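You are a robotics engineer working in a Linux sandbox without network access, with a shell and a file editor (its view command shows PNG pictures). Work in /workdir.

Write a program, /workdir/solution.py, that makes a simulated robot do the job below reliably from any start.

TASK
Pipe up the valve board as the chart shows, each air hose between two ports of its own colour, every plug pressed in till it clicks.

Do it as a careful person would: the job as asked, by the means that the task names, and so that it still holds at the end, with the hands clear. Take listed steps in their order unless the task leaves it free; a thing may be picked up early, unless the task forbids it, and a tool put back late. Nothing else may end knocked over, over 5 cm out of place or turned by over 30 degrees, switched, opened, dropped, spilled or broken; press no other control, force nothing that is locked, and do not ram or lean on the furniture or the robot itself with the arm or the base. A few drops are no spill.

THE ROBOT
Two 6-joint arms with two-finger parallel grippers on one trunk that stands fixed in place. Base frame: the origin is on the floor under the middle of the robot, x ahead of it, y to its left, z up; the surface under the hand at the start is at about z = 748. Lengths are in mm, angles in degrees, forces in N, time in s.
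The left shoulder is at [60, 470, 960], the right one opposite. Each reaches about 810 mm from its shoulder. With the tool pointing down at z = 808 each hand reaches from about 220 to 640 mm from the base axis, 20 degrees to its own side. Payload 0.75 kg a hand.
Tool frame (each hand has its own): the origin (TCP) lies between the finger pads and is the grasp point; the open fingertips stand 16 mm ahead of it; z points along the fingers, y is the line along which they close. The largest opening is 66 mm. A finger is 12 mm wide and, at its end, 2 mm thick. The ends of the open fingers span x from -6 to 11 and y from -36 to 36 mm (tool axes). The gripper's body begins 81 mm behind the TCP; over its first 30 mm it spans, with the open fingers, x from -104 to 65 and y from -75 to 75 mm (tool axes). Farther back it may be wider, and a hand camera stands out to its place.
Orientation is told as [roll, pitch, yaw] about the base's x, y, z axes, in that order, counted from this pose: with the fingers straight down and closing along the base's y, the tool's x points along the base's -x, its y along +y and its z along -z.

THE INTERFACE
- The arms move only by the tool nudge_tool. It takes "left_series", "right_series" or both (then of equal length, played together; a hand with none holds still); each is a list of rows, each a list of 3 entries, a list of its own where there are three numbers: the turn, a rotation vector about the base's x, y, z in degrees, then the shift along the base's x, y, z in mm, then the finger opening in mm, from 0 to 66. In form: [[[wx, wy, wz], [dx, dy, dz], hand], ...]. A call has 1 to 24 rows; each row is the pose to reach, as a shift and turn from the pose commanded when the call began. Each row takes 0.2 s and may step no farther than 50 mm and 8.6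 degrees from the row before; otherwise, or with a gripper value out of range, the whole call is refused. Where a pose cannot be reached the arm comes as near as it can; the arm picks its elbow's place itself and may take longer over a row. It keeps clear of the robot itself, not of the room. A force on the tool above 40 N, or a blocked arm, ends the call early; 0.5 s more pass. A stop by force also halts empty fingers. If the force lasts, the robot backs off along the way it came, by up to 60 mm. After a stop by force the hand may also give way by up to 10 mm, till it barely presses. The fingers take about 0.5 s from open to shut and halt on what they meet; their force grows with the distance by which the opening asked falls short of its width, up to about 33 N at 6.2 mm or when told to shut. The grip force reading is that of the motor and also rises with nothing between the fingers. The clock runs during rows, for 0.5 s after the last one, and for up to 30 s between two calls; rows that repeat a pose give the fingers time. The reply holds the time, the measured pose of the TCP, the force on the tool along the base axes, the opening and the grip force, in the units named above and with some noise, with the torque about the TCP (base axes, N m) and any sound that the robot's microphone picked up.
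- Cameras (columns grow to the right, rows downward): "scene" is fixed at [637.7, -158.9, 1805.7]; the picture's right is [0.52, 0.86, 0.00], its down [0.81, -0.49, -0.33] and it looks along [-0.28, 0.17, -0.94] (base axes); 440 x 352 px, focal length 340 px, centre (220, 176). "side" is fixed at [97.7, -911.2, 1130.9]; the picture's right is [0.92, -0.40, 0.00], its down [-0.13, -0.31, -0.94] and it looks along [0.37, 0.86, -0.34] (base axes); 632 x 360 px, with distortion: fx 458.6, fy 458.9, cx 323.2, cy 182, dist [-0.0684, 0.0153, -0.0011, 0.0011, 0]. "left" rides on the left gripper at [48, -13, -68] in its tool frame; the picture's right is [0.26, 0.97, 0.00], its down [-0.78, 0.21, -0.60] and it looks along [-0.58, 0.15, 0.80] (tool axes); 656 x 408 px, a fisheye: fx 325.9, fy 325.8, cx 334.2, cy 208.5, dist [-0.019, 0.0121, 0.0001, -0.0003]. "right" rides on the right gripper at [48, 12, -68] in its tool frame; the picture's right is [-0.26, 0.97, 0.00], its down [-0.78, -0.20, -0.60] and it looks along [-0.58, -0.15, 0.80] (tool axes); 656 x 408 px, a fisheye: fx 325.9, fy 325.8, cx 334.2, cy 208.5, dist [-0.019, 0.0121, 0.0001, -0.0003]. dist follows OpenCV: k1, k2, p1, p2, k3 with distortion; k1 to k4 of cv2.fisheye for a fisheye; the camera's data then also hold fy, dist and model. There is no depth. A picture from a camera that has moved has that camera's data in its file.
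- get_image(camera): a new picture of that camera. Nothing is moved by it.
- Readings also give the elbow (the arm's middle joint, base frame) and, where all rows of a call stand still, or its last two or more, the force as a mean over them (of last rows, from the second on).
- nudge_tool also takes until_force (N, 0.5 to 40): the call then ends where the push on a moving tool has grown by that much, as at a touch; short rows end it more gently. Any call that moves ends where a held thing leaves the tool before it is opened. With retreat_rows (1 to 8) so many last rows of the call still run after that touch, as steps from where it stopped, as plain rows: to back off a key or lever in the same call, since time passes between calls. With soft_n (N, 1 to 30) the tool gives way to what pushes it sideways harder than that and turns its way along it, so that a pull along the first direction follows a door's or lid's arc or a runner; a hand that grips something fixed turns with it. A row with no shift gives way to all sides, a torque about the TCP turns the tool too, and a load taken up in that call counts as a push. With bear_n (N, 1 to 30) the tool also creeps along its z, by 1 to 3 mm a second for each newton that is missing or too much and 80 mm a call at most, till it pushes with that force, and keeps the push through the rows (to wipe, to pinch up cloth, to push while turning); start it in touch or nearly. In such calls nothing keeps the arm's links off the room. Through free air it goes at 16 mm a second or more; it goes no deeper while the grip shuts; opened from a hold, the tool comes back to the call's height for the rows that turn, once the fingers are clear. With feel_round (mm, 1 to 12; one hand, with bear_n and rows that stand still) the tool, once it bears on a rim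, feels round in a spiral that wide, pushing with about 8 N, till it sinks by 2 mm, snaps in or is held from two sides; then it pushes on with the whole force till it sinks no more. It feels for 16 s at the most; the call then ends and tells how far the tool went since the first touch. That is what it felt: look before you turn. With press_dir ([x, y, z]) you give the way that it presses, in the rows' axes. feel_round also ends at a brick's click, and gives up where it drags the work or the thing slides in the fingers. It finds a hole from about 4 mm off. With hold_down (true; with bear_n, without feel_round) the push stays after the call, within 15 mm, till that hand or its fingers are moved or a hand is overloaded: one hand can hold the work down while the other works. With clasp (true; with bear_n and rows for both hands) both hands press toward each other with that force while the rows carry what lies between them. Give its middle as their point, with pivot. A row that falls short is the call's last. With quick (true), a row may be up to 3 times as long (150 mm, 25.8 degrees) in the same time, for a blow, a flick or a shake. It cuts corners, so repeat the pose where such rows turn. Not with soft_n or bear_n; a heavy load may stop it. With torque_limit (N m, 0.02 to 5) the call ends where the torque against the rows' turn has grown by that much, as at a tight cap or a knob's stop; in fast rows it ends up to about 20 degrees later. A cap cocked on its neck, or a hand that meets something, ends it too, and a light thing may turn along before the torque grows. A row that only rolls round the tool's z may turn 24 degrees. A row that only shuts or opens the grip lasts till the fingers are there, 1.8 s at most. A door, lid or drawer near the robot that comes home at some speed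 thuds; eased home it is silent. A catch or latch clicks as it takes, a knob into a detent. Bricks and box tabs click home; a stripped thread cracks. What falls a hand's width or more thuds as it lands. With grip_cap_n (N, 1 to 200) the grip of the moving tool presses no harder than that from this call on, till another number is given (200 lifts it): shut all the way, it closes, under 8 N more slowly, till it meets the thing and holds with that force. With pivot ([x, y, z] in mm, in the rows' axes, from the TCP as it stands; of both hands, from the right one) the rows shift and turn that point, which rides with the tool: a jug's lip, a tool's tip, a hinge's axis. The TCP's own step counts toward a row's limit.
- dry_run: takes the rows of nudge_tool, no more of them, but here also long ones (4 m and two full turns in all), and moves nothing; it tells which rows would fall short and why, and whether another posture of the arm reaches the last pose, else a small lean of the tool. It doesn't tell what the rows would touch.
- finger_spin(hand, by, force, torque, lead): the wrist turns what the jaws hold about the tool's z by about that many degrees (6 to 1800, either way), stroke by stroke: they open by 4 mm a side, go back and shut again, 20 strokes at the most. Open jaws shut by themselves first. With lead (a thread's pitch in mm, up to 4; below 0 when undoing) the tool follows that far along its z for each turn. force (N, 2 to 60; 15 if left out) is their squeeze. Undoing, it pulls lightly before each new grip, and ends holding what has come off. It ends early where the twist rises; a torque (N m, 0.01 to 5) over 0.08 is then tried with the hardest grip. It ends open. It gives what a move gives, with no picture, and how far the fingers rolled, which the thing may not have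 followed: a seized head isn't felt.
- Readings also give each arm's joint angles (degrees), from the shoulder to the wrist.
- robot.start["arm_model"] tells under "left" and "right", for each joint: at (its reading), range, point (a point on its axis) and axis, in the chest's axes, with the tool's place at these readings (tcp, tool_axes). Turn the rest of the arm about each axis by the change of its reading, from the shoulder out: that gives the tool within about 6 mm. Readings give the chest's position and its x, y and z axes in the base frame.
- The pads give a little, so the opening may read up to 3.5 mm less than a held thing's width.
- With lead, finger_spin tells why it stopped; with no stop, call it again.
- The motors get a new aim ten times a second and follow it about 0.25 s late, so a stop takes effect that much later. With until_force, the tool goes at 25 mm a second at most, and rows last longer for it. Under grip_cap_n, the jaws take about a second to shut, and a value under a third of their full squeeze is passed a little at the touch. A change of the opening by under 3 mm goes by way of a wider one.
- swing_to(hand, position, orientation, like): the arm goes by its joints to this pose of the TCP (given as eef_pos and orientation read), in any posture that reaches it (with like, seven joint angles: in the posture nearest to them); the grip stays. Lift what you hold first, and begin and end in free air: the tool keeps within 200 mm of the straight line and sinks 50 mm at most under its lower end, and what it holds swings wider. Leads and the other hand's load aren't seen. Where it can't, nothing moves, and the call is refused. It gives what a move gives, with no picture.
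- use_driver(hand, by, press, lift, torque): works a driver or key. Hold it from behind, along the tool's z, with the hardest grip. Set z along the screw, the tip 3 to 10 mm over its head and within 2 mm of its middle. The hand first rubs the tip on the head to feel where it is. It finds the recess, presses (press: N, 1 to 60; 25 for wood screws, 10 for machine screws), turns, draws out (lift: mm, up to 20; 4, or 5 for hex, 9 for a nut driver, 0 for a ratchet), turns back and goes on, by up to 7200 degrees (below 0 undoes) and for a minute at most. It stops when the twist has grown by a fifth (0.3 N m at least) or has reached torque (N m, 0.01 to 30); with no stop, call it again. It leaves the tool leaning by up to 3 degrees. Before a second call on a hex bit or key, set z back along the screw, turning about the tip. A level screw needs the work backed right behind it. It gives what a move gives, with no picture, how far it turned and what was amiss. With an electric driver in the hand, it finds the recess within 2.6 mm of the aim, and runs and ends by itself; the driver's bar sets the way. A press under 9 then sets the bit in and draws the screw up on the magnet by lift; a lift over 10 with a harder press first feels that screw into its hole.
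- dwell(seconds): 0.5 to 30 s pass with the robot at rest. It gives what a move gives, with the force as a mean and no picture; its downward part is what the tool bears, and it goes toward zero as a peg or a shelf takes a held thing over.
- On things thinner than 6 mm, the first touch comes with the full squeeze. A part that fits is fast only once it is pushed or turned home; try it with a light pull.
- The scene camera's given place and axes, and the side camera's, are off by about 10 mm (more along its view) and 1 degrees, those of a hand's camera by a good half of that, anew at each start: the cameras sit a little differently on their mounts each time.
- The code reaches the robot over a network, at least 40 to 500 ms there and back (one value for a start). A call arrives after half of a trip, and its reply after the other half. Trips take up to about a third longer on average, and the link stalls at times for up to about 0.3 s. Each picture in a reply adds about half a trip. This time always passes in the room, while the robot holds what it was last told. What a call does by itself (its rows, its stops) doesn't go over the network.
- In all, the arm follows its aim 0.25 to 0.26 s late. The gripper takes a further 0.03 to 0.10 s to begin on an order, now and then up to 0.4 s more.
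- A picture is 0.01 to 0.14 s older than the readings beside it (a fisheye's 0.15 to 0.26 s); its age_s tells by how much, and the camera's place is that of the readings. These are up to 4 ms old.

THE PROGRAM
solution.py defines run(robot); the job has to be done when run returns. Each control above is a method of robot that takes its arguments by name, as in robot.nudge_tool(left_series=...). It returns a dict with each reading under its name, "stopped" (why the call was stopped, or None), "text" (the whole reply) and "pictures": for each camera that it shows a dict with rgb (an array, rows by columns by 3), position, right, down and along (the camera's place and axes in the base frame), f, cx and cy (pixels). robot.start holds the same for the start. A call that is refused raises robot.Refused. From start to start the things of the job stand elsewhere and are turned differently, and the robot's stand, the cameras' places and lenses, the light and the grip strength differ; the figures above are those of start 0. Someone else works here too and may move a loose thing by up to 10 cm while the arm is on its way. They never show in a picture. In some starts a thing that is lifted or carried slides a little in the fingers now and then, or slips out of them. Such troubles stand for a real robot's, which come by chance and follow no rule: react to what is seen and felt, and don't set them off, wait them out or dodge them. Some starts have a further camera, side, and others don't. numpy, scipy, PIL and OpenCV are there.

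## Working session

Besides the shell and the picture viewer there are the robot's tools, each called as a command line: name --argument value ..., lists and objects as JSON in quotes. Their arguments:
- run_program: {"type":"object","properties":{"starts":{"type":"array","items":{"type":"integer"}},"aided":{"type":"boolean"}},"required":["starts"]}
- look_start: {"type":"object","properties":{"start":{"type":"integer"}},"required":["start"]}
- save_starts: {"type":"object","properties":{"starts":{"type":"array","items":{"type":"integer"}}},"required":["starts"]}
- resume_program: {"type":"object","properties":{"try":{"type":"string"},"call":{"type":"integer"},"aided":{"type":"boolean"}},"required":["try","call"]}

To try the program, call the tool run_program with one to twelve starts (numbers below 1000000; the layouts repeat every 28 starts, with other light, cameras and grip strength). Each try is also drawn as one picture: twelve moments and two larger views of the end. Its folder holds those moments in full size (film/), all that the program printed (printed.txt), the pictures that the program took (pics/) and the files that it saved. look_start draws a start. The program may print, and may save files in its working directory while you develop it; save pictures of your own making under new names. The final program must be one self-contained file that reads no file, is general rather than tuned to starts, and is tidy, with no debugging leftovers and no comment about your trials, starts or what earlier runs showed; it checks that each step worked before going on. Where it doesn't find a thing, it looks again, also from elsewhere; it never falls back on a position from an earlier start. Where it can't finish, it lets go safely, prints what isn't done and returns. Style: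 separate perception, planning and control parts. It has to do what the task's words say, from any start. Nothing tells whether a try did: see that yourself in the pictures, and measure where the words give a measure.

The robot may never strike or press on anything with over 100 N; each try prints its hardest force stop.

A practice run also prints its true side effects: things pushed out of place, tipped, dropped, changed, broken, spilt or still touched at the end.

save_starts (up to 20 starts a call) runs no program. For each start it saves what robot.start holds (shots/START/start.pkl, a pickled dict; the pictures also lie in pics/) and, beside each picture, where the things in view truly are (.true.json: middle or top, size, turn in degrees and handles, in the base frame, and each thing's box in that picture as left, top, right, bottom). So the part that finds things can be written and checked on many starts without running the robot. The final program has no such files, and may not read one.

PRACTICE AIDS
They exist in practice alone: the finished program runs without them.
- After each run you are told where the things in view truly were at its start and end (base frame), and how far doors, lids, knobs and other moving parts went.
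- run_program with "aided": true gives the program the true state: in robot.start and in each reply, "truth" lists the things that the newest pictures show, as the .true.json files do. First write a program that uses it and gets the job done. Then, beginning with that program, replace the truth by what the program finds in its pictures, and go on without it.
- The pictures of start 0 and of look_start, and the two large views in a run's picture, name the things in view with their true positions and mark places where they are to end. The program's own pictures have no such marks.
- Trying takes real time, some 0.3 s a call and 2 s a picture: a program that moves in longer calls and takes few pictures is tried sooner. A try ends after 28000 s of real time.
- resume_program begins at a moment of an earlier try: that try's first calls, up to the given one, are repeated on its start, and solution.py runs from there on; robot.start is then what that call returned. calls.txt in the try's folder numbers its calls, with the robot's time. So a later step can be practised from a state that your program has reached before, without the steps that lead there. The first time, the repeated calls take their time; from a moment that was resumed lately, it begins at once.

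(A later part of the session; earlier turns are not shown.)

```bash
cd /workdir && cat src/f_skills.py
```

```text
# ======================================================================================
# Control: the skills
# ======================================================================================

# Views of the board for the calibration, for the left hand: place over the board, azimuth, elevation, camera up.
TOUR = (((-90, 60, 170), -30, 80, False), ((-60, 70, 100), -60, 60, True), ((-80, 70, 100), -100, 55, True),
        ((-130, 40, 70), -90, 42, False), ((-150, 10, 70), -10, 42, False), ((-70, 60, 80), -25, 42, False))
# Where a plug's tip tries for the bore, ahead and aside of where that is seen.
PROBES = ((-1.7, 0), (-3.7, 0), (0.3, 0), (-2.7, 1.7), (-2.7, -1.7), (-0.7, 1.7), (-0.7, -1.7), (-5.5, 0), (2.2, 0))
# The presses on a plug that is in its bore: force, and how far the hand leans ahead and aside to free it.
PRESSES = ((10, 0, 0), (12, 0, 0), (15, 0, 0), (15, 2.5, 0), (15, 0, 2), (15, 0, -2), (15, -2.5, 0), (20, 0.5, 0))


def rest(*arms):
    travel({arm: resting_posture(arm.calibration, arm.side) for arm in arms})


def retire(arm):
    """Takes an empty hand to its rest from wherever it is, backing out first if it is among things."""
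    q = resting_posture(arm.calibration, arm.side)
    if np.abs(q - arm.q).max() > 5:
        if arm.room.clearance({arm.side: arm.q}, hoses=True) < 25 or arm.other.held is not None:
            withdraw(arm, -arm.pose[1][:, 2])
        arm.travel(q)


def locate_board(arm, first_views):
    """Finds the board in the hands' first pictures, or else from other places above the table."""
    def views():
        yield from first_views
        rest(arm.other)
        for x, y in ((400, 0), (400, 120), (400, -120), (480, 0), (320, 0)):
            arm.travel(within_reach(arm.calibration, arm.side, np.array([x, y, 1080.0]), tool_axes(20, 60, True)), hold=2)
            yield arm.look()

    for view in views():
        board = find_board(view)
        if board is not None:
            arm.calibration.set_board(board)
            for picture in first_views:
                arm.calibration.learn(picture, PORTS)
            return
    raise Trouble("the board isn't to be seen")


def calibrate(arm):
    calibration, out = arm.calibration, OUTWARD[arm.side]
    for (x, y, z), azimuth, elevation, camera_up in TOUR:
        q = within_reach(calibration, arm.side, calibration.from_board([x, out * y, z]), tool_axes(out * azimuth, elevation, camera_up))
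        if q is not None:
            arm.travel(q, hold=2)
            view = calibration.learn(arm.look(), PORTS)
            say(arm.side, 'ports', len(view.ports))  #DEV


def consult_chart(arm):
    """Looks at the chart from two sides at most; notes where it stands, and returns its links or None."""
    room, calibration, inward = arm.room, arm.calibration, -OUTWARD[arm.side]
    for azimuths in ((10, 25, -5), (35, 45, 20)):
        orientations = [tool_axes(inward * azimuth, elevation, False) for azimuth in azimuths for elevation in (72, 80, 64)]
        middle = calibration.from_board(on_chart(room.chart, (135, 70)))
        arm.travel(viewing_posture(room, arm.side, middle, 370, orientations, gaze=49), width=66, hold=2)
        view = arm.look()
        pose, share = find_chart(view, calibration)
        say('chart', pose, share, read_chart(view, calibration, pose))  #DEV
        if share > 0.4:
            room.chart = pose
            links = read_chart(view, calibration, pose)
            if links:
                return links
    return None


def survey(arm, thorough):
    """The plugs that lie on this arm's side of the board; a thorough search also takes in the board and the table's end."""
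    calibration, out = arm.calibration, OUTWARD[arm.side]
    orientations = [tool_axes(-out * azimuth, elevation, True) for azimuth in (10, 30, -10, 50) for elevation in (48, 60)]
    spots = [(-200, 430, 260)] + [(x, 300, 250) for x in (-230, -90, 50)]
    if thorough:
        spots = [(0, 480, 260)] + spots + [(x, 70, 340) for x in (10, -110, -230)]
    views = []
    for x, y, distance in spots:
        target = calibration.from_board([x, out * y, -PORT_HEIGHT])
        with contextlib.suppress(Unreachable):
            arm.travel(viewing_posture(arm.room, arm.side, target, distance, orientations, gaze=49), width=66, hold=1)
            views.append(arm.look())

    def beside_board(points):
        x, y, _ = calibration.to_board(points).T
        return (out * y > 185) | (thorough & (x < -255))

    plugs = lying_plugs(views, calibration.table_z, beside_board)
    if plugs:
        corner = calibration.from_board([-400, out * 420, 0])[:2] - [0, 280]
        judge_plugs(plugs, table_maps(views, ground_grid(corner, corner + [680, 560], calibration.table_z + 5, 1)), corner)
    if thorough:
        plugs += [plug for plug in stray_plugs(views, calibration, arm.room.seated)
                  if all(np.linalg.norm(plug.centre - other.centre) > 25 for other in plugs)]
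    for p in plugs: say('  lying', p.colour, p.centre, round(azimuth_of(p.axis)), 'score %.2f' % p.score, p.room, round(p.covered, 2))  #DEV
    return plugs


def inspect(arm, ports):
    """Those of these ports in which this hand's camera sees a plug stand, from up to four sides."""
    calibration, inward, plugged = arm.calibration, -OUTWARD[arm.side], set()
    for azimuth in (75, 35, 0, 105):
        doubtful = [port for port in ports if port not in plugged and inward * PORT_PLACE[port][1] < 50]
        if doubtful:
            target = np.mean([calibration.port(port) for port in doubtful], axis=0)
            orientations = [tool_axes(inward * (azimuth + turn), elevation, False) for turn in (0, -15, 15) for elevation in (85, 95)]
            with contextlib.suppress(Unreachable):
                arm.travel(viewing_posture(arm.room, arm.side, target, 330, orientations, gaze=45), width=66, hold=2)
                view = arm.look()
                plugged |= {port for port in ports if port not in plugged and seated_score(view, calibration, port) > 0.15}
    return plugged


def sight(view, plug, mm=1.0, degrees=1.0):
    """A plug's pose after one more picture, also if it has moved a little."""
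    seen = track_plug(view, plug.blurred(mm, degrees))
    if seen.score < 0.3:
        nearby = find_plugs(view, plug.colour, lambda points: np.linalg.norm(points - plug.centre, axis=1) < 35)
        seen = max([seen] + [fit_plug(view, plug.blurred(8, 8), other) for other in nearby[:2]], key=lambda found: found.score)
    say('  sight', seen.centre, seen.axis, 'moved', seen.centre - plug.centre, 'score %.2f' % seen.score, 'truth', truth_near(seen))  #DEV
    if seen.score < 0.2:
        raise Trouble(f"the {plug.colour} plug isn't where it was")
    return seen


def reach(arm, p, R, width=None, step=8.0, tolerance=0.8):
    """Goes straight to a pose, and once more if the tool came to rest off it."""
    arm.line(p, R, width, step)
    miss = p - arm.pose[0]
    if np.linalg.norm(miss) > tolerance:
        arm.line(p + 0.5 * miss, R, step=step)
    say('  reach miss', miss, p - arm.pose[0])  #DEV


def refit_hold(arm, view):
    """Updates where the held plug lies between the fingers."""
    seen = held_plug(view, arm.held)
    say('  hold', seen.centre, np.degrees(np.arctan2(seen.axis[:2], seen.axis[2])), 'tip', seen.tip, 'score %.2f' % seen.score, 'w', arm.opening)  #DEV
    if seen.score > 0.15:
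        arm.held = seen


def close_on(arm, plug, by_tip):
    """Shuts the fingers and notes what they hold."""
    arm.grip(0, rows=4)
    say('  closed', arm.opening, arm.reply[arm.side + '_finger_force'])  #DEV
    if not (2 < arm.opening < 8 if by_tip else 9 < arm.opening < 16):
        arm.grip(30)
        raise Trouble(f"the {arm.side} hand missed the {plug.colour} hose")
    held = plug.within(*arm.pose)
    arm.held, arm.by_tip = Plug(plug.colour, held.centre * [1, 0, 1], held.axis * [1, 0, 1]), by_tip
    if not by_tip:
        refit_hold(arm, arm.look())


def pick(arm, plug, by_tip=False):
    """Grips a lying plug by its barrel or by its tip."""
    room, width = arm.room, float(np.clip(9 + 2 * plug.room, 19, 26))
    for _ in range(3):
        grasps = lying_grasps(room, arm.side, plug, by_tip)
        if not grasps:
            raise Trouble(f"the {arm.side} hand can't get at the {plug.colour} plug")
        _, approach, slant = grasps[0]
        R = grasp_axes(plug.axis, approach, slant)
        arm.travel(arm.posture(grip_spot(plug, by_tip) - R @ GRIP_POINT - STANDOFF * approach, R), width=44, hold=2)
        before, plug = plug, sight(arm.look(), plug, (4, 4, 0.5), (4, 4, 1))
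        if np.linalg.norm(plug.centre - before.centre) < 6 and angle_between(plug.axis, before.axis) < 10:
            break
    approach = square_to(plug.axis, approach)
    R = grasp_axes(plug.axis, approach, slant)
    p = grip_spot(plug, by_tip) - R @ GRIP_POINT + 2 * approach
    p = p - approach * max(0, 1 - room.gaps(placed(hand_spheres(arm.side, width)[:FINGER_SPHERES], p, R)).min())
    reach(arm, p - 15 * approach, R, width, tolerance=1.5)
    before = arm.force  #DEV
    arm.line(p, R, step=4)
    say('  at plug', plug.within(*arm.pose).centre, 'F', before, arm.force)  #DEV
    if arm.force[2] > 14:
        arm.send([arm.pushing(*arm.pose, -2 * UP, GRIP_POINT)] * 2)
    close_on(arm, plug, by_tip)


def lift(arm):
    """Peels a hose off where it lies, its plug's tip up, so that whatever lies on it slides off."""
    calibration, (p, R) = arm.calibration, arm.pose
    arm.line(p + 30 * UP)
    way = unit((R @ arm.held.axis) * [1, 1, 0])
    q = tip_up_posture(calibration, arm.side, arm.held, np.r_[p[:2], calibration.table_z + 455] - 130 * way, azimuth_of(way))
    arm.travel(raised(calibration, arm.side, arm.q, 300) if q is None else q, speed=0.7)


def lift_end(arm):
    """Raises the loose end of a hose that is seated in a port."""
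    (p, R), port = arm.pose, arm.calibration.port(arm.room.anchor)
    arm.line(p + 30 * UP)
    arm.travel(within_reach(arm.calibration, arm.side, port + 0.6 * (p - port) * [1, 1, 0] + 215 * UP, R), speed=0.5)


def own_place(arm):
    """A place on a hand's own side from which a hose hangs clear of the table."""
    return np.array([380, arm.calibration.from_board([0, OUTWARD[arm.side] * 330, 0])[1], 1280])


def dangle(arm):
    """Holds a hose up on the hand's own side; returns about where its free plug hangs."""
    q, hanging = dangling_posture(arm.calibration, arm.side, arm.held, own_place(arm), -OUTWARD[arm.side] * 45)
    arm.travel(q, speed=0.7)
    return hanging


def hangs_clear(arm):
    """Has the other hand look whether a lifted hose hangs with no loop in it and no other hose on it."""
    watcher, expected = arm.other, dangle(arm)
    orientations = [tool_axes(OUTWARD[arm.side] * azimuth, elevation, False) for elevation in (12, 22) for azimuth in (70, 55, 85)]
    watcher.travel(viewing_posture(arm.room, watcher.side, expected + 50 * UP, 300, orientations, gaze=22), width=66, hold=2)
    view, held = watcher.look(), arm.held.moved(*arm.pose)
    plugs = hanging_plugs(view, held, expected)
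    for p in plugs: say('  dangling', p.centre, 'score %.2f' % p.score, 'rel', p.centre - arm.pose[0], 'camera', view.p)  #DEV
    return not (snared(view, held, expected) or (plugs and plugs[0].centre[2] > arm.pose[0][2] - 135))


def unloop(arm):
    """Turns a held plug's tip up and back, so that a loop in its hose falls out."""
    arm.travel(tip_up_posture(arm.calibration, arm.side, arm.held, own_place(arm), -OUTWARD[arm.side] * 90), hold=4)
    dangle(arm)


def lay_down(arm, origin=None):
    """Lays a hose that one hand holds on the table: where the tool picked it up, or else beside the board."""
    calibration, out = arm.calibration, OUTWARD[arm.side]
    if origin is None or out * calibration.to_board(origin[0])[1] < 195:
        R = grasp_axes(heading(-out * 90), -UP, slant_of(arm.held))
        origin = calibration.from_board([-110, out * 250, 8 - PORT_HEIGHT]) - R @ GRIP_POINT, R
    p, R = origin
    way = unit((R @ arm.held.axis) * [1, 1, 0])
    dangle(arm)
    for back, height in ((170, 380), (120, 200), (0, 40)):
        arm.travel(within_reach(calibration, arm.side, p - back * way + height * UP, R), speed=0.6)
    arm.line(arm.pose[0] - 34 * UP, R, step=8)
    withdraw(arm, UP)


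def level_orientations(azimuths):
    return [tool_axes(azimuth, 90 - SLANT, False) for azimuth in azimuths]


def find_hanging(arm, expected):
    """Looks for the free plug of the hose that the other hand holds up, from up to three sides."""
    held, inward = arm.other.held.moved(*arm.other.pose), -OUTWARD[arm.side]
    for azimuths, gaze in (((60, 45, 75), 18), ((25, 40, 10), 28), ((90, 75, 105), 8)):
        arm.travel(viewing_posture(arm.room, arm.side, expected, 260, level_orientations(inward * np.array(azimuths)), gaze), width=66, hold=2)
        view = arm.look()
        plugs = hanging_plugs(view, held, expected)
        for p in plugs: say('  hanging', p.centre, p.axis, 'score %.2f' % p.score, 'rel', p.centre - arm.other.pose[0], 'truth', truth_near(p))  #DEV
        if plugs and plugs[0].centre[2] > arm.other.pose[0][2] - 85:
            break
        if plugs:
            axis = 0.22 * unit((held.centre - plugs[0].centre) * [1, 1, 0]) - UP
            return fit_plug(view, Plug(held.colour, plugs[0].centre, axis).blurred(20, 8), plugs[0])
    raise Trouble(f"the {held.colour} hose doesn't hang free")


def present(arm):
    """Holds a hose up so that its free plug hangs clear of the standing hoses; returns that plug as the other hand sees it."""
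    q, expected = presenting_posture(arm.calibration, arm.side, arm.held)
    arm.travel(q, speed=0.6)
    plug = find_hanging(arm.other, expected)
    low = expected[2] - plug.centre[2]
    if low > 35:
        arm.travel(presenting_posture(arm.calibration, arm.side, arm.held, arm.pose[0][2] + low)[0], speed=0.6)
        plug = find_hanging(arm.other, expected)
    return plug


def still(arm, plug):
    """Watches a hanging plug till it has stopped swinging."""
    for _ in range(8):
        before, plug = plug, sight(arm.look(), plug, 3, 2)
        if np.linalg.norm(plug.centre - before.centre) < 1.0:
            return plug
        arm.call("dwell", seconds=1.3)
    return plug


def take(arm, plug, by_tip, toward):
    """Grips a plug that is in the air by its barrel or by its tip, coming about that way."""
    def aim():
        way = square_to(plug.axis, approach)
        R = grasp_axes(plug.axis, way, SLANT)
        return grip_spot(plug, by_tip) - R @ GRIP_POINT + 4 * way, R, way

    grasps = plan_grasps(arm.room, arm.side, grip_spot(plug, by_tip), plug.axis, 44, toward=toward)
    if not grasps:
        raise Trouble(f"the {arm.side} hand can't get at the plug")
    approach = grasps[0][1]
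    say('  grasp', azimuth_of(approach), grasps[0][0], 'toward', azimuth_of(toward))  #DEV
    p, R, way = aim()
    arm.travel(arm.posture(p - STANDOFF * way, R), width=50, hold=2)
    plug = sight(arm.look(), plug)
    first = plug.centre
    for _ in range(3):
        p, R, way = aim()
        reach(arm, p, R, 36, tolerance=1.5)
        arm.grip(36, rows=1)
        plug = sight(arm.look(), plug, 2 + 3 * np.abs(way), 2)
        miss = aim()[0] - arm.pose[0]
        if np.linalg.norm(plug.centre - first) > 22:
            raise Trouble(f"the {arm.side} hand pushes the hose away")
        if np.linalg.norm(miss) < 3.5 and abs(miss @ plug.axis) < 2:
            break
    close_on(arm, plug, by_tip)


def hand_over(arm, by_tip):
    """Has the other hand take the free end of the hose that this one holds."""
    taker, plug = arm.other, present(arm)
    across = unit(np.cross(UP, plug.centre - arm.pose[0]))
    toward = across * np.sign(across @ (plug.centre - taker.kinematics.pivots[1]))
    sideways = level_orientations(azimuth_of(toward) + np.array([45, -45, 30, -30, 0]))
    taker.travel(viewing_posture(arm.room, taker.side, plug.centre, 170, sideways), hold=2)
    take(taker, still(taker, sight(taker.look(), plug, 3, 3)), by_tip, toward)


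def let_hang(arm):
    """Lets go of one end of a hose that both hands hold, at the place where it will hang."""
    keeper, azimuth = arm.other, -OUTWARD[arm.side] * 35
    spread(arm.room.arms.values())
    q, hanging = presenting_posture(arm.calibration, keeper.side, keeper.held)
    R = upright(arm.held, azimuth)
    travel({keeper: q, arm: arm.posture(hanging - R @ arm.held.centre, R)}, speed=0.6)
    withdraw(arm, -heading(azimuth))


def pass_on(arm, port):
    """Has the other hand take over the free end of a hose that is seated in a port."""
    q, toward = offering_posture(arm.room, arm.side, port)
    say('  offer', q is not None and where(arm, q))  #DEV
    arm.travel(q, speed=0.6)
    snap(arm.robot)  #DEV
    take(arm.other, arm.held.moved(*arm.pose).blurred(3, 4), not arm.by_tip, toward)
    snap(arm.robot)  #DEV
    withdraw(arm, -unit(arm.pose[1][:, 2] * [1, 1, 0]))


def spread(arms):
    """Takes two hands that hold one hose apart, facing each other."""
    travel({arm: arm.posture(np.array([385, OUTWARD[arm.side] * 125, 1080.0]), tool_axes(-OUTWARD[arm.side] * 85, 52, False))
            for arm in arms}, speed=0.6)


def withdraw(arm, backward):
    """Opens the fingers and takes them away from what they held."""
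    arm.held = None
    arm.grip(RELEASE_WIDTH)
    p, R = arm.pose
    arm.line(p + 24 * backward + 4 * UP, R, step=8)
    try:
        arm.line(p + 24 * backward - 60 * R[:, 2] + 15 * UP, R, step=20)
    except Unreachable:
        arm.travel(raised(arm.calibration, arm.side, arm.q, 50))


def hover(arm, port, azimuth):
    """Brings the held plug over a port and looks; returns where the port's mouth is for this arm."""
    calibration, before = arm.calibration, arm.held
    R = upright(arm.held, azimuth)
    arm.line(calibration.port(port) + 14 * UP - R @ arm.held.tip, R, step=8, hold=2)
    view = calibration.learn(arm.look(), [name for name in PORTS if name not in arm.room.seated])
    refit_hold(arm, view)
    p, R = arm.pose
    mouth = p + R @ view.tool[1].T @ (calibration.port(port) - view.tool[0])
    say('  hover', port, azimuth, 'ports', view.ports, 'local', mouth - calibration.port(port), 'q', arm.q)  #DEV
    if angle_between(arm.held.axis, before.axis) > 8:
        raise Trouble(f"the plug has turned in the {arm.side} hand")
    return mouth


def tip_of(arm):
    return arm.held.moved(*arm.pose).tip


def push(arm, spot, R, force, rows=2, sink=2.0):
    """Pushes the held plug down with a force and sideways toward a spot; returns how deep its tip is."""
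    aim = np.r_[spot[:2], tip_of(arm)[2] - sink]
    sideways = np.clip(1.5 * (aim - tip_of(arm)), -4, 4) * [1, 1, 0]
    arm.send([arm.pushing(aim - R @ arm.held.tip, R, sideways - force * UP, arm.held.tip)] * rows)
    say('  push', force, 'tip', tip_of(arm) - spot, 'F', arm.reply[arm.side + '_contact_force'], 'w', arm.opening, arm.room.sounds[-1:])  #DEV
    return spot[2] - tip_of(arm)[2]


def enter(arm, mouth, azimuth, clicked):
    """Finds the port's bore with the plug's tip; returns the spot at which it went in, or None."""
    R, ahead, aside = upright(arm.held, azimuth), heading(azimuth), heading(azimuth + 90)
    for a, b in PROBES:
        spot = mouth + a * ahead + b * aside
        if tip_of(arm)[2] < mouth[2] + 3:
            arm.line(arm.pose[0] + (mouth[2] + 5 - tip_of(arm)[2]) * UP, R, step=4)
        reach(arm, spot + 3 * UP - R @ arm.held.tip, R, step=4, tolerance=0.5)
        arm.line(spot - 2 * UP - R @ arm.held.tip, R, step=2)
        say('  try %.1f %.1f' % (a, b), 'tip', tip_of(arm) - spot)  #DEV
        if tip_of(arm)[2] > mouth[2] + 5 or np.linalg.norm((tip_of(arm) - spot)[:2]) > 4:
            return None  # Something is in the hand's way.
        push(arm, spot, R, 4)
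        depth = push(arm, spot, R, 7)
        if depth > 9 and not clicked():
            return None  # It has slid down beside the port.
        if depth > 4 or (depth > 2 and push(arm, spot, R, 10) > 4):
            return spot
    return None


def press_home(arm, spot, azimuth, clicked):
    """Presses the plug harder and harder, rocking it, till it clicks; then eases off."""
    R, ahead, aside = upright(arm.held, azimuth), heading(azimuth), heading(azimuth + 90)
    for force, a, b in PRESSES:
        if clicked() or push(arm, spot + a * ahead + b * aside, R, force) > SEATED_DEPTH + 3:
            break
    if clicked():
        push(arm, spot, R, force + 2, rows=1)
    push(arm, spot, R, 2, rows=1, sink=0)


def seat(arm, port, azimuth):
    """Presses the held plug into a port till it clicks, and lets go."""
    sounds = arm.room.sounds
    earlier = len(sounds)

    def clicked():
        return sounds[earlier:][-1:] == ["snap"]

    try:
        mouth = hover(arm, port, azimuth)
        spot = enter(arm, mouth, azimuth, clicked)
        if spot is not None:
            press_home(arm, (spot + mouth) / 2, azimuth, clicked)
        if not clicked():
            raise Trouble(f"the plug didn't click into {port}")
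    except Trouble:
        if not clicked():
            arm.line(arm.pose[0] + 35 * UP, step=5)
            raise
    arm.room.seated.add(port)
    withdraw(arm, -heading(azimuth))
```

```bash
cd /workdir && cat src/g_job.py src/x_dev.py src/x_exp.py
```

```text
# ======================================================================================
# The job
# ======================================================================================

class Job:
    """Does step by step what the hands' holds and the seated plugs call for next."""

    PATIENCE = 32  # steps without a further plug seated

    def __init__(self, robot):
        self.calibration = Calibration(robot.start, {side: Kinematics(robot.start, side) for side in SIDES})
        self.room = Room(self.calibration)
        self.arms = {side: Arm(robot, side, self.room) for side in SIDES}
        self.links, self.schedule = [], None
        self.link, self.hands = None, None  # the link in work, and the side of the hand for each of its ports
        self.lying = {}  # for each side the plugs that are known to lie there
        self.thorough = False  # whether a hose may lie just anywhere
        self.spare = []  # the plugs that lay about when the hose in work was fetched
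        self.tried = []  # places from which plugs have been fetched, or not
        self.failures = 0  # since the last step that worked
        self.tangles = 0  # hoses put back since a plug was last seated
        self.pops = 0  # how many of the plugs that were heard to come out have been dealt with
        self.unseen = None  # the ports whose plugs the last check didn't see; None till there is one

    @property
    def done(self):
        return frozenset(link for link in self.links if self.room.seated.issuperset(link))

    @property
    def holders(self):
        return [arm for arm in self.arms.values() if arm.held is not None]

    @property
    def popped(self):
        return self.room.sounds.count("pop") > self.pops

    def prepare(self):
        """Finds the board, calibrates both arms on it and reads the chart."""
        left, right = self.arms.values()
        first = [self.calibration.view(arm.side, arm.robot.start["pictures"][arm.side], arm.q) for arm in (right, left)]
        for arm in (left, right):
            arm.wake()
        locate_board(right, first)
        rest(left)
        for arm in (right, left):
            calibrate(arm)
            self.links = self.links or consult_chart(arm) or []
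            rest(arm)
        say('calibrated', self.calibration.x[:4])  #DEV
        if not self.links:
            raise Trouble("the chart can't be read")
        self.schedule = Schedule(self.room, self.links)

    def look_about(self):
        """Each plug that lies about, with the side of the hand that saw it."""
        for side, arm in self.arms.items():
            if side not in self.lying:
                self.lying[side] = survey(arm, self.thorough)
                rest(arm)
        return [(side, plug) for side, plugs in self.lying.items() for plug in plugs]

    def picking_cost(self, side, plug, by_tip=False):
        grasps = lying_grasps(self.room, side, plug, by_tip)
        tries = sum(np.linalg.norm(plug.centre - place) < 20 for place in self.tried)
        return (grasps[0][0] / 2 if grasps else np.inf) - 3 * plug.score + 1.5 * max(0, 8 - plug.room) + 8 * tries

    def choices(self, plugs):
        """Each way to begin a link with one of these plugs: cost, link, side and plug."""
        done = self.done
        costs = {link: self.schedule.cost(link, done) for link in self.links if link not in done}
        for side, plug in plugs:
            cost = self.picking_cost(side, plug) + 12 * plug.covered
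            cost -= 15 * (abs(self.calibration.to_board(plug.centre)[1]) < 185)
            for link in costs:
                delay = costs[link] - min(costs.values())
                if PORT_COLOUR[link[0]] == plug.colour and cost < np.inf and (delay < 3 or self.thorough):
                    yield cost + 6 * delay + 3 * (OUTWARD[side] * PORT_PLACE[link[1]][1] < 0), link, side, plug

    def fetch(self):
        """Chooses the next link and a hose for it, and lifts that by one plug."""
        plugs = self.look_about()
        choices = sorted(self.choices(plugs), key=lambda choice: choice[0])
        for c in choices[:3]: say('  choice %.1f' % c[0], c[1], c[2], c[3].centre)  #DEV
        if not choices:
            self.thorough = True
            raise Trouble("no hose is to be had")
        _, self.link, side, plug = choices[0]
        self.hands = self.schedule.hands(self.link, self.done)[1]
        say('LINK', self.link, self.hands, side, plug.centre)  #DEV
        self.spare = [other for _, other in plugs if other is not plug]
        self.tried.append(plug.centre)
        if self.thorough:
            self.lying.clear()
        self.lying.pop(side, None)
        arm = self.arms[side]
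        pick(arm, plug)
        self.thorough, self.failures, origin = False, 0, arm.pose
        lift(arm)
        if not hangs_clear(arm) and self.tangles < 4:
            self.tangles += 1
            snap(arm.robot)  #DEV
            lay_down(arm, origin)
            raise Trouble(f"the {plug.colour} hose came up tangled")

    def retrieve(self):
        """Picks up the loose end of a half-seated hose."""
        self.thorough = True
        self.lying.clear()
        anchor, port = self.calibration.port(self.link[0]), self.link[1]
        seating = {side: self.schedule.port_cost(port, side, self.done) for side in SIDES}
        options = []
        for (_, plug), side, by_tip in itertools.product(self.look_about(), SIDES, (False, True)):
            if plug.colour == PORT_COLOUR[port] and np.linalg.norm(plug.centre - anchor) < HOSE_LENGTH + 30:
                cost = self.picking_cost(side, plug, by_tip) + seating[self.arms[side].other.side if by_tip else side] / 2
                cost += 15 * by_tip + 100 * any(np.linalg.norm(plug.centre - other.centre) < 25 for other in self.spare)
                options.append((cost, side, plug, by_tip))
        self.lying.clear()
        for c in sorted(options, key=lambda c: c[0])[:3]: say('  loose %.1f' % c[0], c[1], c[2].centre, c[2].axis, c[3], truth_near(c[2]))  #DEV
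        cost, side, plug, by_tip = min(options, key=lambda option: option[0], default=(np.inf, None, None, None))
        if cost > 90:
            raise Trouble(f"the loose end of the hose in {self.link[0]} is not to be had")
        self.tried.append(plug.centre)
        pick(self.arms[side], plug, by_tip)
        self.thorough, self.failures = False, 0
        lift_end(self.arms[side])

    def plug_in(self, arm, port):
        """Takes a held plug to a port and seats it; the other hand follows if it holds the hose's other end."""
        if self.failures:
            lift_end(arm) if arm.other.held is None else spread(self.arms.values())
        ways = list(itertools.islice(plan_approaches(self.room, arm, self.link, port), self.failures + 1))
        if not ways:
            raise Trouble(f"the {arm.side} hand can't reach {port}")
        azimuth, postures = ways[self.failures % len(ways)]
        say('SEAT', arm.side, port, azimuth)  #DEV
        for a, q in postures.items(): say('  goal', a, where(self.arms[a], q))  #DEV
        travel({self.arms[side]: q for side, q in postures.items()}, speed=0.6)
        seat(arm, port, azimuth)
        self.failures, self.tangles, self.unseen = 0, 0, None
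        rest(arm)
        if not self.holders: snap(arm.robot)  #DEV

    def first_end(self):
        """Gets the hose into both hands, each with the hold that it needs, and seats its first plug."""
        holders = self.holders
        unfit = [arm for arm in holders if arm.by_tip != (arm.side not in self.hands) or not (arm.by_tip or well_held(arm.held))]
        if len(holders) == 1 and self.failures > 3:
            self.lying.pop(holders[0].side, None)
            lay_down(holders[0])
            rest(*self.arms.values())
        elif len(holders) == 1:
            if self.failures % 2:
                unloop(holders[0])
            hand_over(holders[0], by_tip=holders[0].other.side not in self.hands)
            self.failures = 0
            spread(self.arms.values())
        elif (unfit and self.failures % 2 == 0) or self.failures % 3 == 2:
            let_hang(unfit[0] if unfit else self.arms[self.hands[0]])
            self.failures = 0
        else:
            self.plug_in(self.arms[self.hands[0]], self.link[0])

    def second_end(self):
        """Gets the free plug of a half-seated hose into a hand that can seat it, and seats it."""
        arm = self.holders[0]
        if arm.by_tip or self.failures % 4 == 3 or (not well_held(arm.held, 1.5) and self.failures < 2):
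            pass_on(arm, self.link[0])
            self.failures = 0
            rest(arm)
        else:
            self.plug_in(arm, self.link[1])

    def check(self):
        """Looks whether the plugs stand in their ports; one that doesn't, and was heard to come out, is to be done again."""
        unseen = set(self.room.seated)
        for arm in self.arms.values():
            unseen -= inspect(arm, sorted(unseen))
            rest(arm)
        say('CHECK unseen', unseen)  #DEV
        if self.popped:
            self.room.seated -= unseen
        self.unseen, self.pops = unseen, self.room.sounds.count("pop")

    def step(self):
        room, holders = self.room, self.holders
        if holders and self.popped and room.anchor:
            room.seated.discard(room.anchor)
            self.pops += 1
        halves = [(a, b) for link in self.links for a, b in (link, link[::-1]) if a in room.seated and b not in room.seated]
        if not holders:
            self.link = halves[0] if halves else None
        room.anchor = self.link[0] if self.link in halves else None
        room.arches = {link: arch(link) for link in self.done}
        state(self)  #DEV
        if holders:
            self.second_end() if room.anchor else self.first_end()
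        elif self.popped or len(self.done) == len(self.links):
            self.check()
        else:
            self.retrieve() if room.anchor else self.fetch()

    def recover(self, trouble):
        """Takes empty hands out of the way after a step has gone wrong."""
        print(f"Trying again: {trouble}.")
        say('TROUBLE', trouble)  #DEV
        snap(self.arms["left"].robot)  #DEV
        self.failures += 1
        if not self.holders:
            self.lying.clear()
            self.thorough |= isinstance(trouble, Slipped) or self.failures > 2
        for arm in self.arms.values():
            if arm.held is None:
                with contextlib.suppress(Trouble):
                    retire(arm)

    def work(self):
        most, idle = 0, 0
        while idle < self.PATIENCE and (len(self.done) < len(self.links) or self.unseen is None):
            try:
                self.step()
            except Trouble as trouble:
                self.recover(trouble)
            most, idle = (len(self.room.seated), 0) if len(self.room.seated) > most else (most, idle + 1)

    def leave(self):
        """Puts down whatever the hands hold, and takes them clear."""
        with contextlib.suppress(Trouble):
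            if len(self.holders) == 2:
                let_hang(self.holders[0])
                rest(self.holders[0].other)
            if self.holders and not self.room.anchor:
                lay_down(self.holders[0])
        for arm in self.arms.values():
            with contextlib.suppress(Trouble):
                if arm.held is not None:
                    withdraw(arm, -arm.pose[1][:, 2])
                retire(arm)

    def report(self):
        for a, b in self.links:
            if (a, b) not in self.done:
                print(f"Not done: the {PORT_COLOUR[a]} hose from {a} to {b}.")
        if self.unseen:
            print(f"Clicked in, but not seen afterwards: the plugs in {', '.join(sorted(self.unseen))}.")
        if self.links and len(self.done) == len(self.links):
            print(f"All {len(self.links)} hoses are plugged in as the chart shows.")


def run(robot):
    job = Job(robot)
    try:
        job.prepare()
        job.work()
    except Trouble as trouble:
        print(f"No hose is plugged in: {trouble}.")
    job.leave()
    job.report()


# ---- development only ----
import pickle, time, traceback, os
np.set_printoptions(precision=2,suppress=True,linewidth=220)
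SPY=None
def say(*a):
    if SPY: print('[%d %.0fs]'%(SPY.n,SPY.t),*a,file=SPY.f,flush=True)
def snap(robot):
    robot.get_image(camera='scene')
    if 'side' in robot.start['pictures']: robot.get_image(camera='side')
def where(arm,q):
    p,R=arm.calibration.tool(arm.side,q); return '%s az %.0f el %.0f q %s'%(arm.calibration.to_board(p).round(),azimuth_of(R[:,2]),-np.degrees(np.arcsin(R[2,2])),q.round())
def truth_near(p):
    if not SPY or not SPY.truth: return None
    t=SPY.truth; t=t['things'] if isinstance(t,dict) else t
    t=[x for x in t if x['name']==p.colour+' hose plug']
    if not t: return None
    x=min(t,key=lambda x:np.linalg.norm(x['centre']-p.centre)); return (x['centre']-p.centre-9*p.axis).round(1).tolist(),x.get('tilt')
class Spy:
    def __init__(s,robot,replay=None):
        s.r=robot; s.start=robot.start; s.Refused=robot.Refused; s.n=0; s.f=open('log.txt','w'); s.truth=robot.start.get('truth'); s.t=0; s.out=open('log.pkl','wb'); s.old=[]
        if replay:
            f=open(f'/workdir/runs/{replay[0]}/log.pkl','rb'); s.start=pickle.load(f); s.old=[pickle.load(f) for _ in range(replay[1])]
        pickle.dump(s.start,s.out)
    def __getattr__(s,name):
        def call(**kw):
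            if s.n<len(s.old):
                n0,kw0,r=s.old[s.n]; assert n0==name,(s.n,n0,name); pickle.dump((name,kw0,r),s.out)
                r=dict(r,pictures={k:dict(p,rgb=cv2.imdecode(p['rgb'],1)) for k,p in r.get('pictures',{}).items()})
            else:
                r=getattr(s.r,name)(**kw)
                pickle.dump((name,kw,dict(r,pictures={k:dict(p,rgb=cv2.imencode('.png',p['rgb'])[1]) for k,p in r.get('pictures',{}).items()})),s.out)
            s.out.flush(); s.n+=1; s.t=r.get('time_s',s.t)
            if r.get('truth'): s.truth=r['truth']
            if 'text' in r and name!='get_image':
                extra=[l for l in r['text'].split('\n') if l and not l.startswith(('left','right','chest','time_s','stops so far'))]
                if extra: say('   TEXT',extra)
            return r
        return call
def state(job):
    os.makedirs('state',exist_ok=True)
    pickle.dump(dict(x=job.calibration.x,cov=job.calibration.cov,seated=job.room.seated,link=job.link,hands=job.hands,arches=job.room.arches,chart=job.room.chart,links=job.links,arms={k:{n:(v.__dict__ if isinstance(v,Plug) else v) for n,v in a.__dict__.items() if n in('command','width','held','by_tip')} for k,a in job.arms.items()}),open('state/%d.pkl'%SPY.n,'wb'))
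main=run
def run(robot):
    global SPY
    SPY=robot=Spy(robot,globals().get('REPLAY'))
    try: main(robot)
    except Exception: say(traceback.format_exc())
    say('END cpu %.0f'%time.process_time())
Job.PATIENCE=14
```

```bash
cd /workdir && sed -n 1,110p src/c_plugs.py; cat tmp/rm.py; cat tmp/S; cat tmp/L
```

```text
# ======================================================================================
# Perception: plugs and hoses
# ======================================================================================

# Places along a plug's axis, from the middle of its coloured barrel toward its tip.
TIP_END, COLLAR_END, BARREL_END, FERRULE_END = 28.0, 16.0, 10.0, -15.5
BARREL_RADIUS, TIP_RADIUS, HOSE_RADIUS = 7.0, 3.0, 3.0
HOSE_LENGTH = 390.0
SEATED_DEPTH = TIP_END - COLLAR_END
PLUG_STAND = COLLAR_END - FERRULE_END  # how far a seated plug stands over its port
BLENDS = {"red": (1, -0.5, -0.5), "yellow": (0.5, 0.5, -1), "blue": (-0.5, -0.5, 1), "grey": (0.5, 0.1, 0.4)}

# Spots on and beside a plug: group, place along the axis, place across it, the plug's radius there.
PLUG_SPOTS = np.array(
    [(0, s, t, 7) for s in (-7, -2.5, 2.5, 7) for t in (-5, -2, 2, 5)]
    + [(1, s, t, 0) for s in (-7, 0, 7) for t in (-9.5, 9.5)]
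    + [(2, 13, t, 7) for t in (-4, 0, 4)] + [(2, s, 0, 3) for s in (20, 25)]
    + [(3, -13, t, 4) for t in (-1.5, 1.5)]
    + [(4, s, 0, 3) for s in (-19, -23, -27)]
    + [(5, s, t, 0) for s in (-19, -25) for t in (-6, 6)], float)


class Plug:
    """A plug's estimated pose: its barrel's middle, the direction of its tip, and their covariance."""

    def __init__(self, colour, centre, axis, cov=None, score=0.0):
        self.colour, self.centre, self.axis, self.score = colour, np.array(centre, float), unit(axis), score
        self.cov = np.zeros((6, 6)) if cov is None else cov
        self.room, self.covered = 7.0, 0.0  # the free width beside a lying plug; how much of its hose is under others

    @property
    def tip(self):
        return self.centre + TIP_END * self.axis

    def blurred(self, mm, degrees):
        spread = np.r_[np.broadcast_to(mm, 3), np.radians(np.broadcast_to(degrees, 3))]
        return Plug(self.colour, self.centre, self.axis, self.cov + np.diag(spread ** 2), self.score)

    def moved(self, p, R):
        """This plug, given in a frame that has this place and these axes, in the outer frame."""
        both = np.kron(np.eye(2), R)
        return Plug(self.colour, p + R @ self.centre, R @ self.axis, both @ self.cov @ both.T, self.score)

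    def within(self, p, R):
        return self.moved(-R.T @ p, R.T)


def unhidden(camera, points):
    """Which points the picture shows, past the hand's own wedge-shaped fingers."""
    p, R = camera.tool
    eye, rays = (camera.p - p) @ R, (points - camera.p) @ R
    shown = camera.shows(camera.project(points), 2)
    for sign in (1, -1):
        faces = np.array([(0, 0, 1), (0, 0, -1), (-1, 0, 0.1), (1, 0, 0.235), (0, -sign, 0), (0, sign, 0.33)])
        limits = np.array([16, 60, 3.6, 11.8, -camera.width / 2 - 1, camera.width / 2 + 8.3])
        slopes = rays @ faces.T + 1e-9
        crossings = (limits - faces @ eye) / slopes
        shown &= np.where(slopes < 0, crossings, 0).max(axis=-1) > np.where(slopes > 0, crossings, 1).min(axis=-1)
    return shown


def colourness(camera, colour):
    """1 where a pixel clearly has the hose's colour, 0 where it clearly hasn't."""
    if (colour, "sure") not in camera.cache:
        camera.cache[colour, "sure"] = np.clip((colour_maps(camera, colour)[1] - 0.13) / 0.22, 0, 1)
    return camera.cache[colour, "sure"]


def view_frame(camera, centre, axis):
    """The directions square to a plug's axis that lie across the view, and toward the camera."""
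    across = unit(np.cross(axis, centre - camera.p))
    return across, np.cross(axis, across)


def plug_scores(camera, colour, centres, axes, shaded=False):
    """How well the picture's colours agree with plugs in these poses, at most 1; a shaded barrel may look black."""
    group, s, t, radius = PLUG_SPOTS.T
    across, toward = view_frame(camera, centres, axes)
    local = np.array([s, t, np.sqrt(np.maximum(radius ** 2 - t ** 2, 0))]).T
    points = centres[:, None] + local @ np.stack([axes, across, toward], axis=1)
    values, seen = camera.sample(colourness(camera, colour), points), unhidden(camera, points)
    if shaded:
        black = np.clip((45.0 - camera.sample(camera.rgb, points).max(axis=-1)) / 15, 0, 1)
        values = np.maximum(values, black * (group == 0) * (np.abs(t) < 3))
    members = (group[:, None] == np.arange(6)) / np.bincount(group.astype(int))
    weight, unseen = seen @ members, np.array([0, 0.15, 0.15, 0.15, 0.6, 0.15])
    barrel, beside, steel, ferrule, hose, by_tip = (((values * seen) @ members + 0.05 * unseen) / (weight + 0.05)).T
    shape = (1 - beside) * (1 - steel) * (1 - 0.4 * ferrule) * (0.5 + 0.5 * hose * (1 - by_tip))
    return barrel ** 2 * shape * np.minimum(weight[:, 0] / 0.6, 1)


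def plug_edges(camera, centre, axis):
    """Points on a plug's visible edges, the directions out across them, and which are edges of its colour."""
    across, toward = view_frame(camera, centre, axis)
    height, ahead = (camera.p - centre) @ toward, (camera.p - centre) @ axis
    rows = []

    def sides(radius, places, coloured):
        lean = radius / max(height, 2 * radius)
        rows.extend((s, k * radius * np.sqrt(1 - lean ** 2), radius * lean, 0, k, coloured) for s in places for k in (-1, 1))

    def ring(s, radius, near, out, places, coloured):
        rows.extend((s, t, (1 if near else -1) * np.sqrt(radius ** 2 - t ** 2), out, 0, coloured) for t in places)

    sides(BARREL_RADIUS - 0.18, np.linspace(-8, 8.5, 10), 1)
    ring(BARREL_END, BARREL_RADIUS, True, 1, np.linspace(-5.5, 5.5, 9), 1)
    ring(0.3 - BARREL_END, BARREL_RADIUS - 0.4, ahead > -BARREL_END, -1, (-5.4, -4.6, 4.6, 5.4), 1)
    if ahead < 0.5 * height:
exec(open('/workdir/tmp/lg.py').read())
for f in('e_control.py','f_skills.py','g_job.py'): exec(compile(open('/workdir/src/'+f).read(),f,'exec'))
def say(*a): print(*a)
def where(arm,q):
    p,R=arm.calibration.tool(arm.side,q); return '%s az %.0f el %.0f q %s'%(arm.calibration.to_board(p).round(),azimuth_of(R[:,2]),-np.degrees(np.arcsin(R[2,2])),q.round())
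class Stub:
    def __init__(s,start): s.start=start
def rebuild(run,n,after=False):
    start,log=load(run); ns=sorted(int(os.path.basename(f)[:-4]) for f in glob.glob(f'/workdir/runs/{run}/state/*.pkl'))
    k=min(m for m in ns if m>=n) if after else max(m for m in ns if m<=n)
    st=pickle.load(open(f'/workdir/runs/{run}/state/{k}.pkl','rb'))
    job=Job(Stub(start)); job.calibration.x=st['x']; job.calibration.cov=st['cov']; room=job.room
    room.seated=st['seated']; room.arches=st['arches']; room.chart=st['chart']; job.links=st['links']; job.link=st['link']; job.hands=st['hands']
    room.anchor=job.link[0] if job.link and job.link[0] in room.seated else None
    last=next(x[2] for x in log[n:0:-1] if x[0]!='get_image')
    for side,a in job.arms.items():
        a.read(last); d=st['arms'][side]; a.width=d['width']; a.by_tip=d['by_tip']; a.held=d['held'] and Plug(d['held']['colour'],d['held']['centre'],d['held']['axis'],d['held']['cov'])
    return job,room,log
def explain(room,goals):
    sides=list(goals); q0=np.array([room.arms[s].q for s in sides]); q1=np.array(list(goals.values()))
    for s in sides: print(' from',where(room.arms[s],room.arms[s].q),'\n to  ',where(room.arms[s],goals[s]))
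    for h in (0,50,110):
        a,b=(np.array([raised(room.calibration,s,j,h) if h else j for s,j in zip(sides,q)]) for q in (q0,q1))
        path=[dict(zip(sides,q)) for u,v in ((q0,a),(a,b),(b,q1)) for q in joint_line(u,v)][::2]
        print(h,'span',[round(room.span(q)) for q in path],'\n  clear',[round(room.clearance(q)) for q in path])
#!/bin/bash
# S run-prefix : summary of each run
for d in /workdir/runs/$1*; do echo "== $(basename $d)"; grep -E 'LINK|TROUBLE|DONE|END|Error|thud|limit|left the tool|SEAT' $d/log.txt | sed -E "s/\(np.float.*//; s/ +/ /g; s/[][']//g; s/; the commanded.*//; s/\(the readings.*//; s/^([0-9]+) [0-9]+s/\1/; s/TROUBLE/!!/; s/SEAT (.)[a-z]+ ([^-0-9]*[0-9]?[A-Z]+|P|REGULATOR) (-?[0-9]+).*/\1:\2@\3/; s/LINK \(([^,]*),[^)]*\) \((.)[a-z]*, (.)[a-z]*\) (.)[a-z]* (-?[0-9]+)[^ ]* (-?[0-9]+).*/\n  \1 \2\3 from \4(\5,\6)/; s/stopped in row [0-9]+ //; s/the force on the tool passed its limit at/F/" | grep -v 'TEXT.*hand)' | tr '\n' '|' | sed 's/|  /\n /g; s/|/ | /g'; echo; done
#!/bin/bash
# L run from to [exclude]
awk -v a=${2:-0} -v b=${3:-99999} '{ if (match($0,/^\[[0-9]+ /)) n=substr($0,2,RLENGTH-2)+0; if (n>=a && n<=b) print }' /workdir/runs/$1/log.txt | grep -v " ports [0-9]\|^  File\|^    \|Traceback\|^$\|${4:-zzzz}" | sed 's/  */ /g; s/np.float64//g; s/\[ /[/g; s/ \]/]/g' | cut -c1-${W:-170}
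```

```bash
cd /workdir && ls runs | grep ^013; tmp/S 013_start11 | cut -c1-700; tmp/S 013_start13 | cut -c1-700;  W=190 tmp/L 013_start11 205 245 'goal|reach miss|entry'
```

```text
013_start1
013_start11
013_start13
013_start14
013_start15
013_start19
013_start25
013_start3
013_start7
013_start9
== 013_start11
57 LINK (1B, SHUTTLE B) (right, left) right  575.34 -388.92 750.22 | 86 r:1B@80 | 102 l:SHUTTLE B@-40 | 131 
 2A rl from l(400,162) | 157 r:2A@90 | 172 l:DOOR A@-80 | 206 
 2B rl from l(500,137) | 233 r:2B@80 | 237 !! the plug has turned in the right hand | 240 r:2B@60 | 256 l:DOOR B@-20 | 284 LINK (3A, CLAMP A) (right, left) right  441.38 -336.66 748.31 | 305 !! the blue hose doesnt hang free | 334 r:3A@90 | 338 !! the plug has turned in the right hand | 341 r:3A@80 | 358 !! the plug didnt click into 3A | 373 !! the blue hose doesnt hang free | 390 !! the blue hose doesnt hang free | 403 !! the blue hose doesnt hang free | 434 r:3A@90 | 450 l:CLAMP A@-40 | 478 LINK (3B, CLAMP B) (right, right) right  337.02 -367.58 748.02 | 499 !! the yellow hose doesnt hang free | 525 !! the left hand missed the yellow hose | 547 !! the left hand missed the yellow hose | 564
== 013_start13
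58 
 2A rl from l(369,184) | 84 r:2A@80 | 99 l:DOOR A@-80 | 141 
 2B rl from l(449,158) | 169 r:2B@80 | 184 l:DOOR B@-20 | 188 !! the plug has turned in the left hand | 192 l:DOOR B@0 | 220 
 3A rl from l(631,133) | 251 r:3A@90 | 266 l:CLAMP A@-30 | 270 !! the plug has turned in the left hand | 275 !! something holds the left arm back | 277 !! the left arm cant go straight there | 289 !! the right hand missed the blue hose | 297 l:CLAMP A@-80 | 304 !! the plug didnt click into CLAMP A | 308 l:CLAMP A@-80 | 315 !! the plug didnt click into CLAMP A | 319 l:CLAMP A@-20 | 355 LINK (3B, CLAMP B) (right, right) right  283.5 -467.05 749.24 | 382 !! the left hand missed the yellow hose | 405 !! the left hand missed the yellow hose | 424 !! the left hand missed the yellow hose | 447 !! the left hand missed the yellow hose | 474 LINK (3B, CLAMP B) (right, right) right  494.2 -353.26 749.7
[206 419s] choice 0.2 ('2B', 'DOOR B') left [500.25 137.29 746.19]
[206 419s] choice 1.5 ('2B', 'DOOR B') right [336.87 -367.79 748.81]
[206 419s] choice 8.1 ('2B', 'DOOR B') left [546.79 144.39 747.17]
[206 419s] LINK ('2B', 'DOOR B') ('right', 'left') left [500.25 137.29 746.19]
[209 427s] sight [500.6 136.67 746.27] [0.14 -0.99 0.04] moved [0.35 -0.62 0.09] score 0.74 truth ([9.1, -0.8, -0.7], 90)
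[210 429s] reach miss [-0.21 0.13 -0.78] [-0.21 0.13 -0.78]
[211 430s] at plug [0.56 0.82 12.6] F [-9.8 5.6 6.] [-9.2 5.5 5.6]
[212 432s] closed 12.9 32.9
[213 432s] hold [1.23 0.23 11.65] [53.59 -1.37] tip [23.76 -0.17 28.26] score 0.58 w 12.9
[219 449s] dangling [417.65 133.4 1089.98] score 0.40 rel [35.55 -98.66 -188.58] camera [337.95 -113.63 1150.24]
[219 449s] snared 0
[222 455s] hanging [369.79 24.9 1026.04] [-0.15 0.23 -0.96] score 0.62 rel [29.08 -105.48 -188.16] truth ([12.6, 7.0, -5.4], 14)
[224 460s] sight [373.58 32.69 1021.44] [-0.19 0.16 -0.97] moved [3.76 7.69 -4.54] score 0.62 truth ([9.1, -0.1, -0.7], 14)
[225 460s] sight [373.67 32.67 1021.39] [-0.21 0.16 -0.96] moved [0.09 -0.02 -0.05] score 0.54 truth ([9.2, -0.1, -0.7], 14)
[225 460s] grasp 15.13449532754958 1.6530971873707727 toward 15.443565078478482
[227 464s] sight [375.59 33.42 1021.62] [-0.19 0.15 -0.97] moved [1.92 0.75 0.23] score 0.68 truth ([7.2, -0.8, -0.9], 14)
[228 466s] reach miss [-0.25 -0.5 1.] [-0.25 -0.5 1.]
[230 467s] sight [375.18 33.14 1021.56] [-0.16 0.15 -0.98] moved [-0.41 -0.29 -0.07] score 0.66 truth ([7.2, -0.5, -0.8], 14)
[231 469s] closed 10.6 33.1
[232 469s] hold [6.03 0.47 4.19] [52.8 -1.12] tip [28.33 0.14 21.12] score 0.55 w 10.6
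[233 475s] entry [(0.0), (-0.7), (-1.3), (-2.0), (-2.7)]
[233 475s] SEAT right 2B 80
[233 475s] goal right [-14. -123. 67.] az 81 el 37 q [12. 39. 85. 63. 52. -109.]
[233 475s] goal left [-149. 82. 180.] az -40 el 55 q [58. 31. 68. -17. 45. 20.]
[236 483s] hold [8.13 0.98 2.43] [61.58 1.89] tip [32.76 1.42 15.76] score 0.63 w 10.5
[236 483s] hover 2B 80 ports ['P', '2B', '3A', 'DOOR B', 'REGULATOR'] local [-0.38 -1.11 -0.57] q [19.94 47.42 73.39 62.43 47.86 -101.07]
[237 486s] TROUBLE the plug has turned in the right hand
[240 491s] entry [(0.0), (-0.7), (-1.3), (-2.0), (-2.7)]
[240 491s] entry [(0.0), (-0.7), (-1.3), (-2.0), (-2.7)]
[240 491s] SEAT right 2B 60
[240 491s] goal right [-39. -112. 68.] az 60 el 28 q [16. 31. 108. 103. 36. -136.]
[240 491s] goal left [-137. 94. 180.] az -45 el 55 q [55. 30. 70. -11. 43. 9.]
[243 501s] hold [7.09 0.73 3.29] [62.18 -0.52] tip [31.85 0.61 16.36] score 0.64 w 10.5
[243 501s] hover 2B 60 ports ['P', '2B', '3A'] local [-0.13 -0.66 -0.53] q [23.29 41.57 91.4 101.1 30.21 -126.99]
[245 504s] reach miss [0.63 -0.04 1.01] [0.34 -0.22 -0.45]
```

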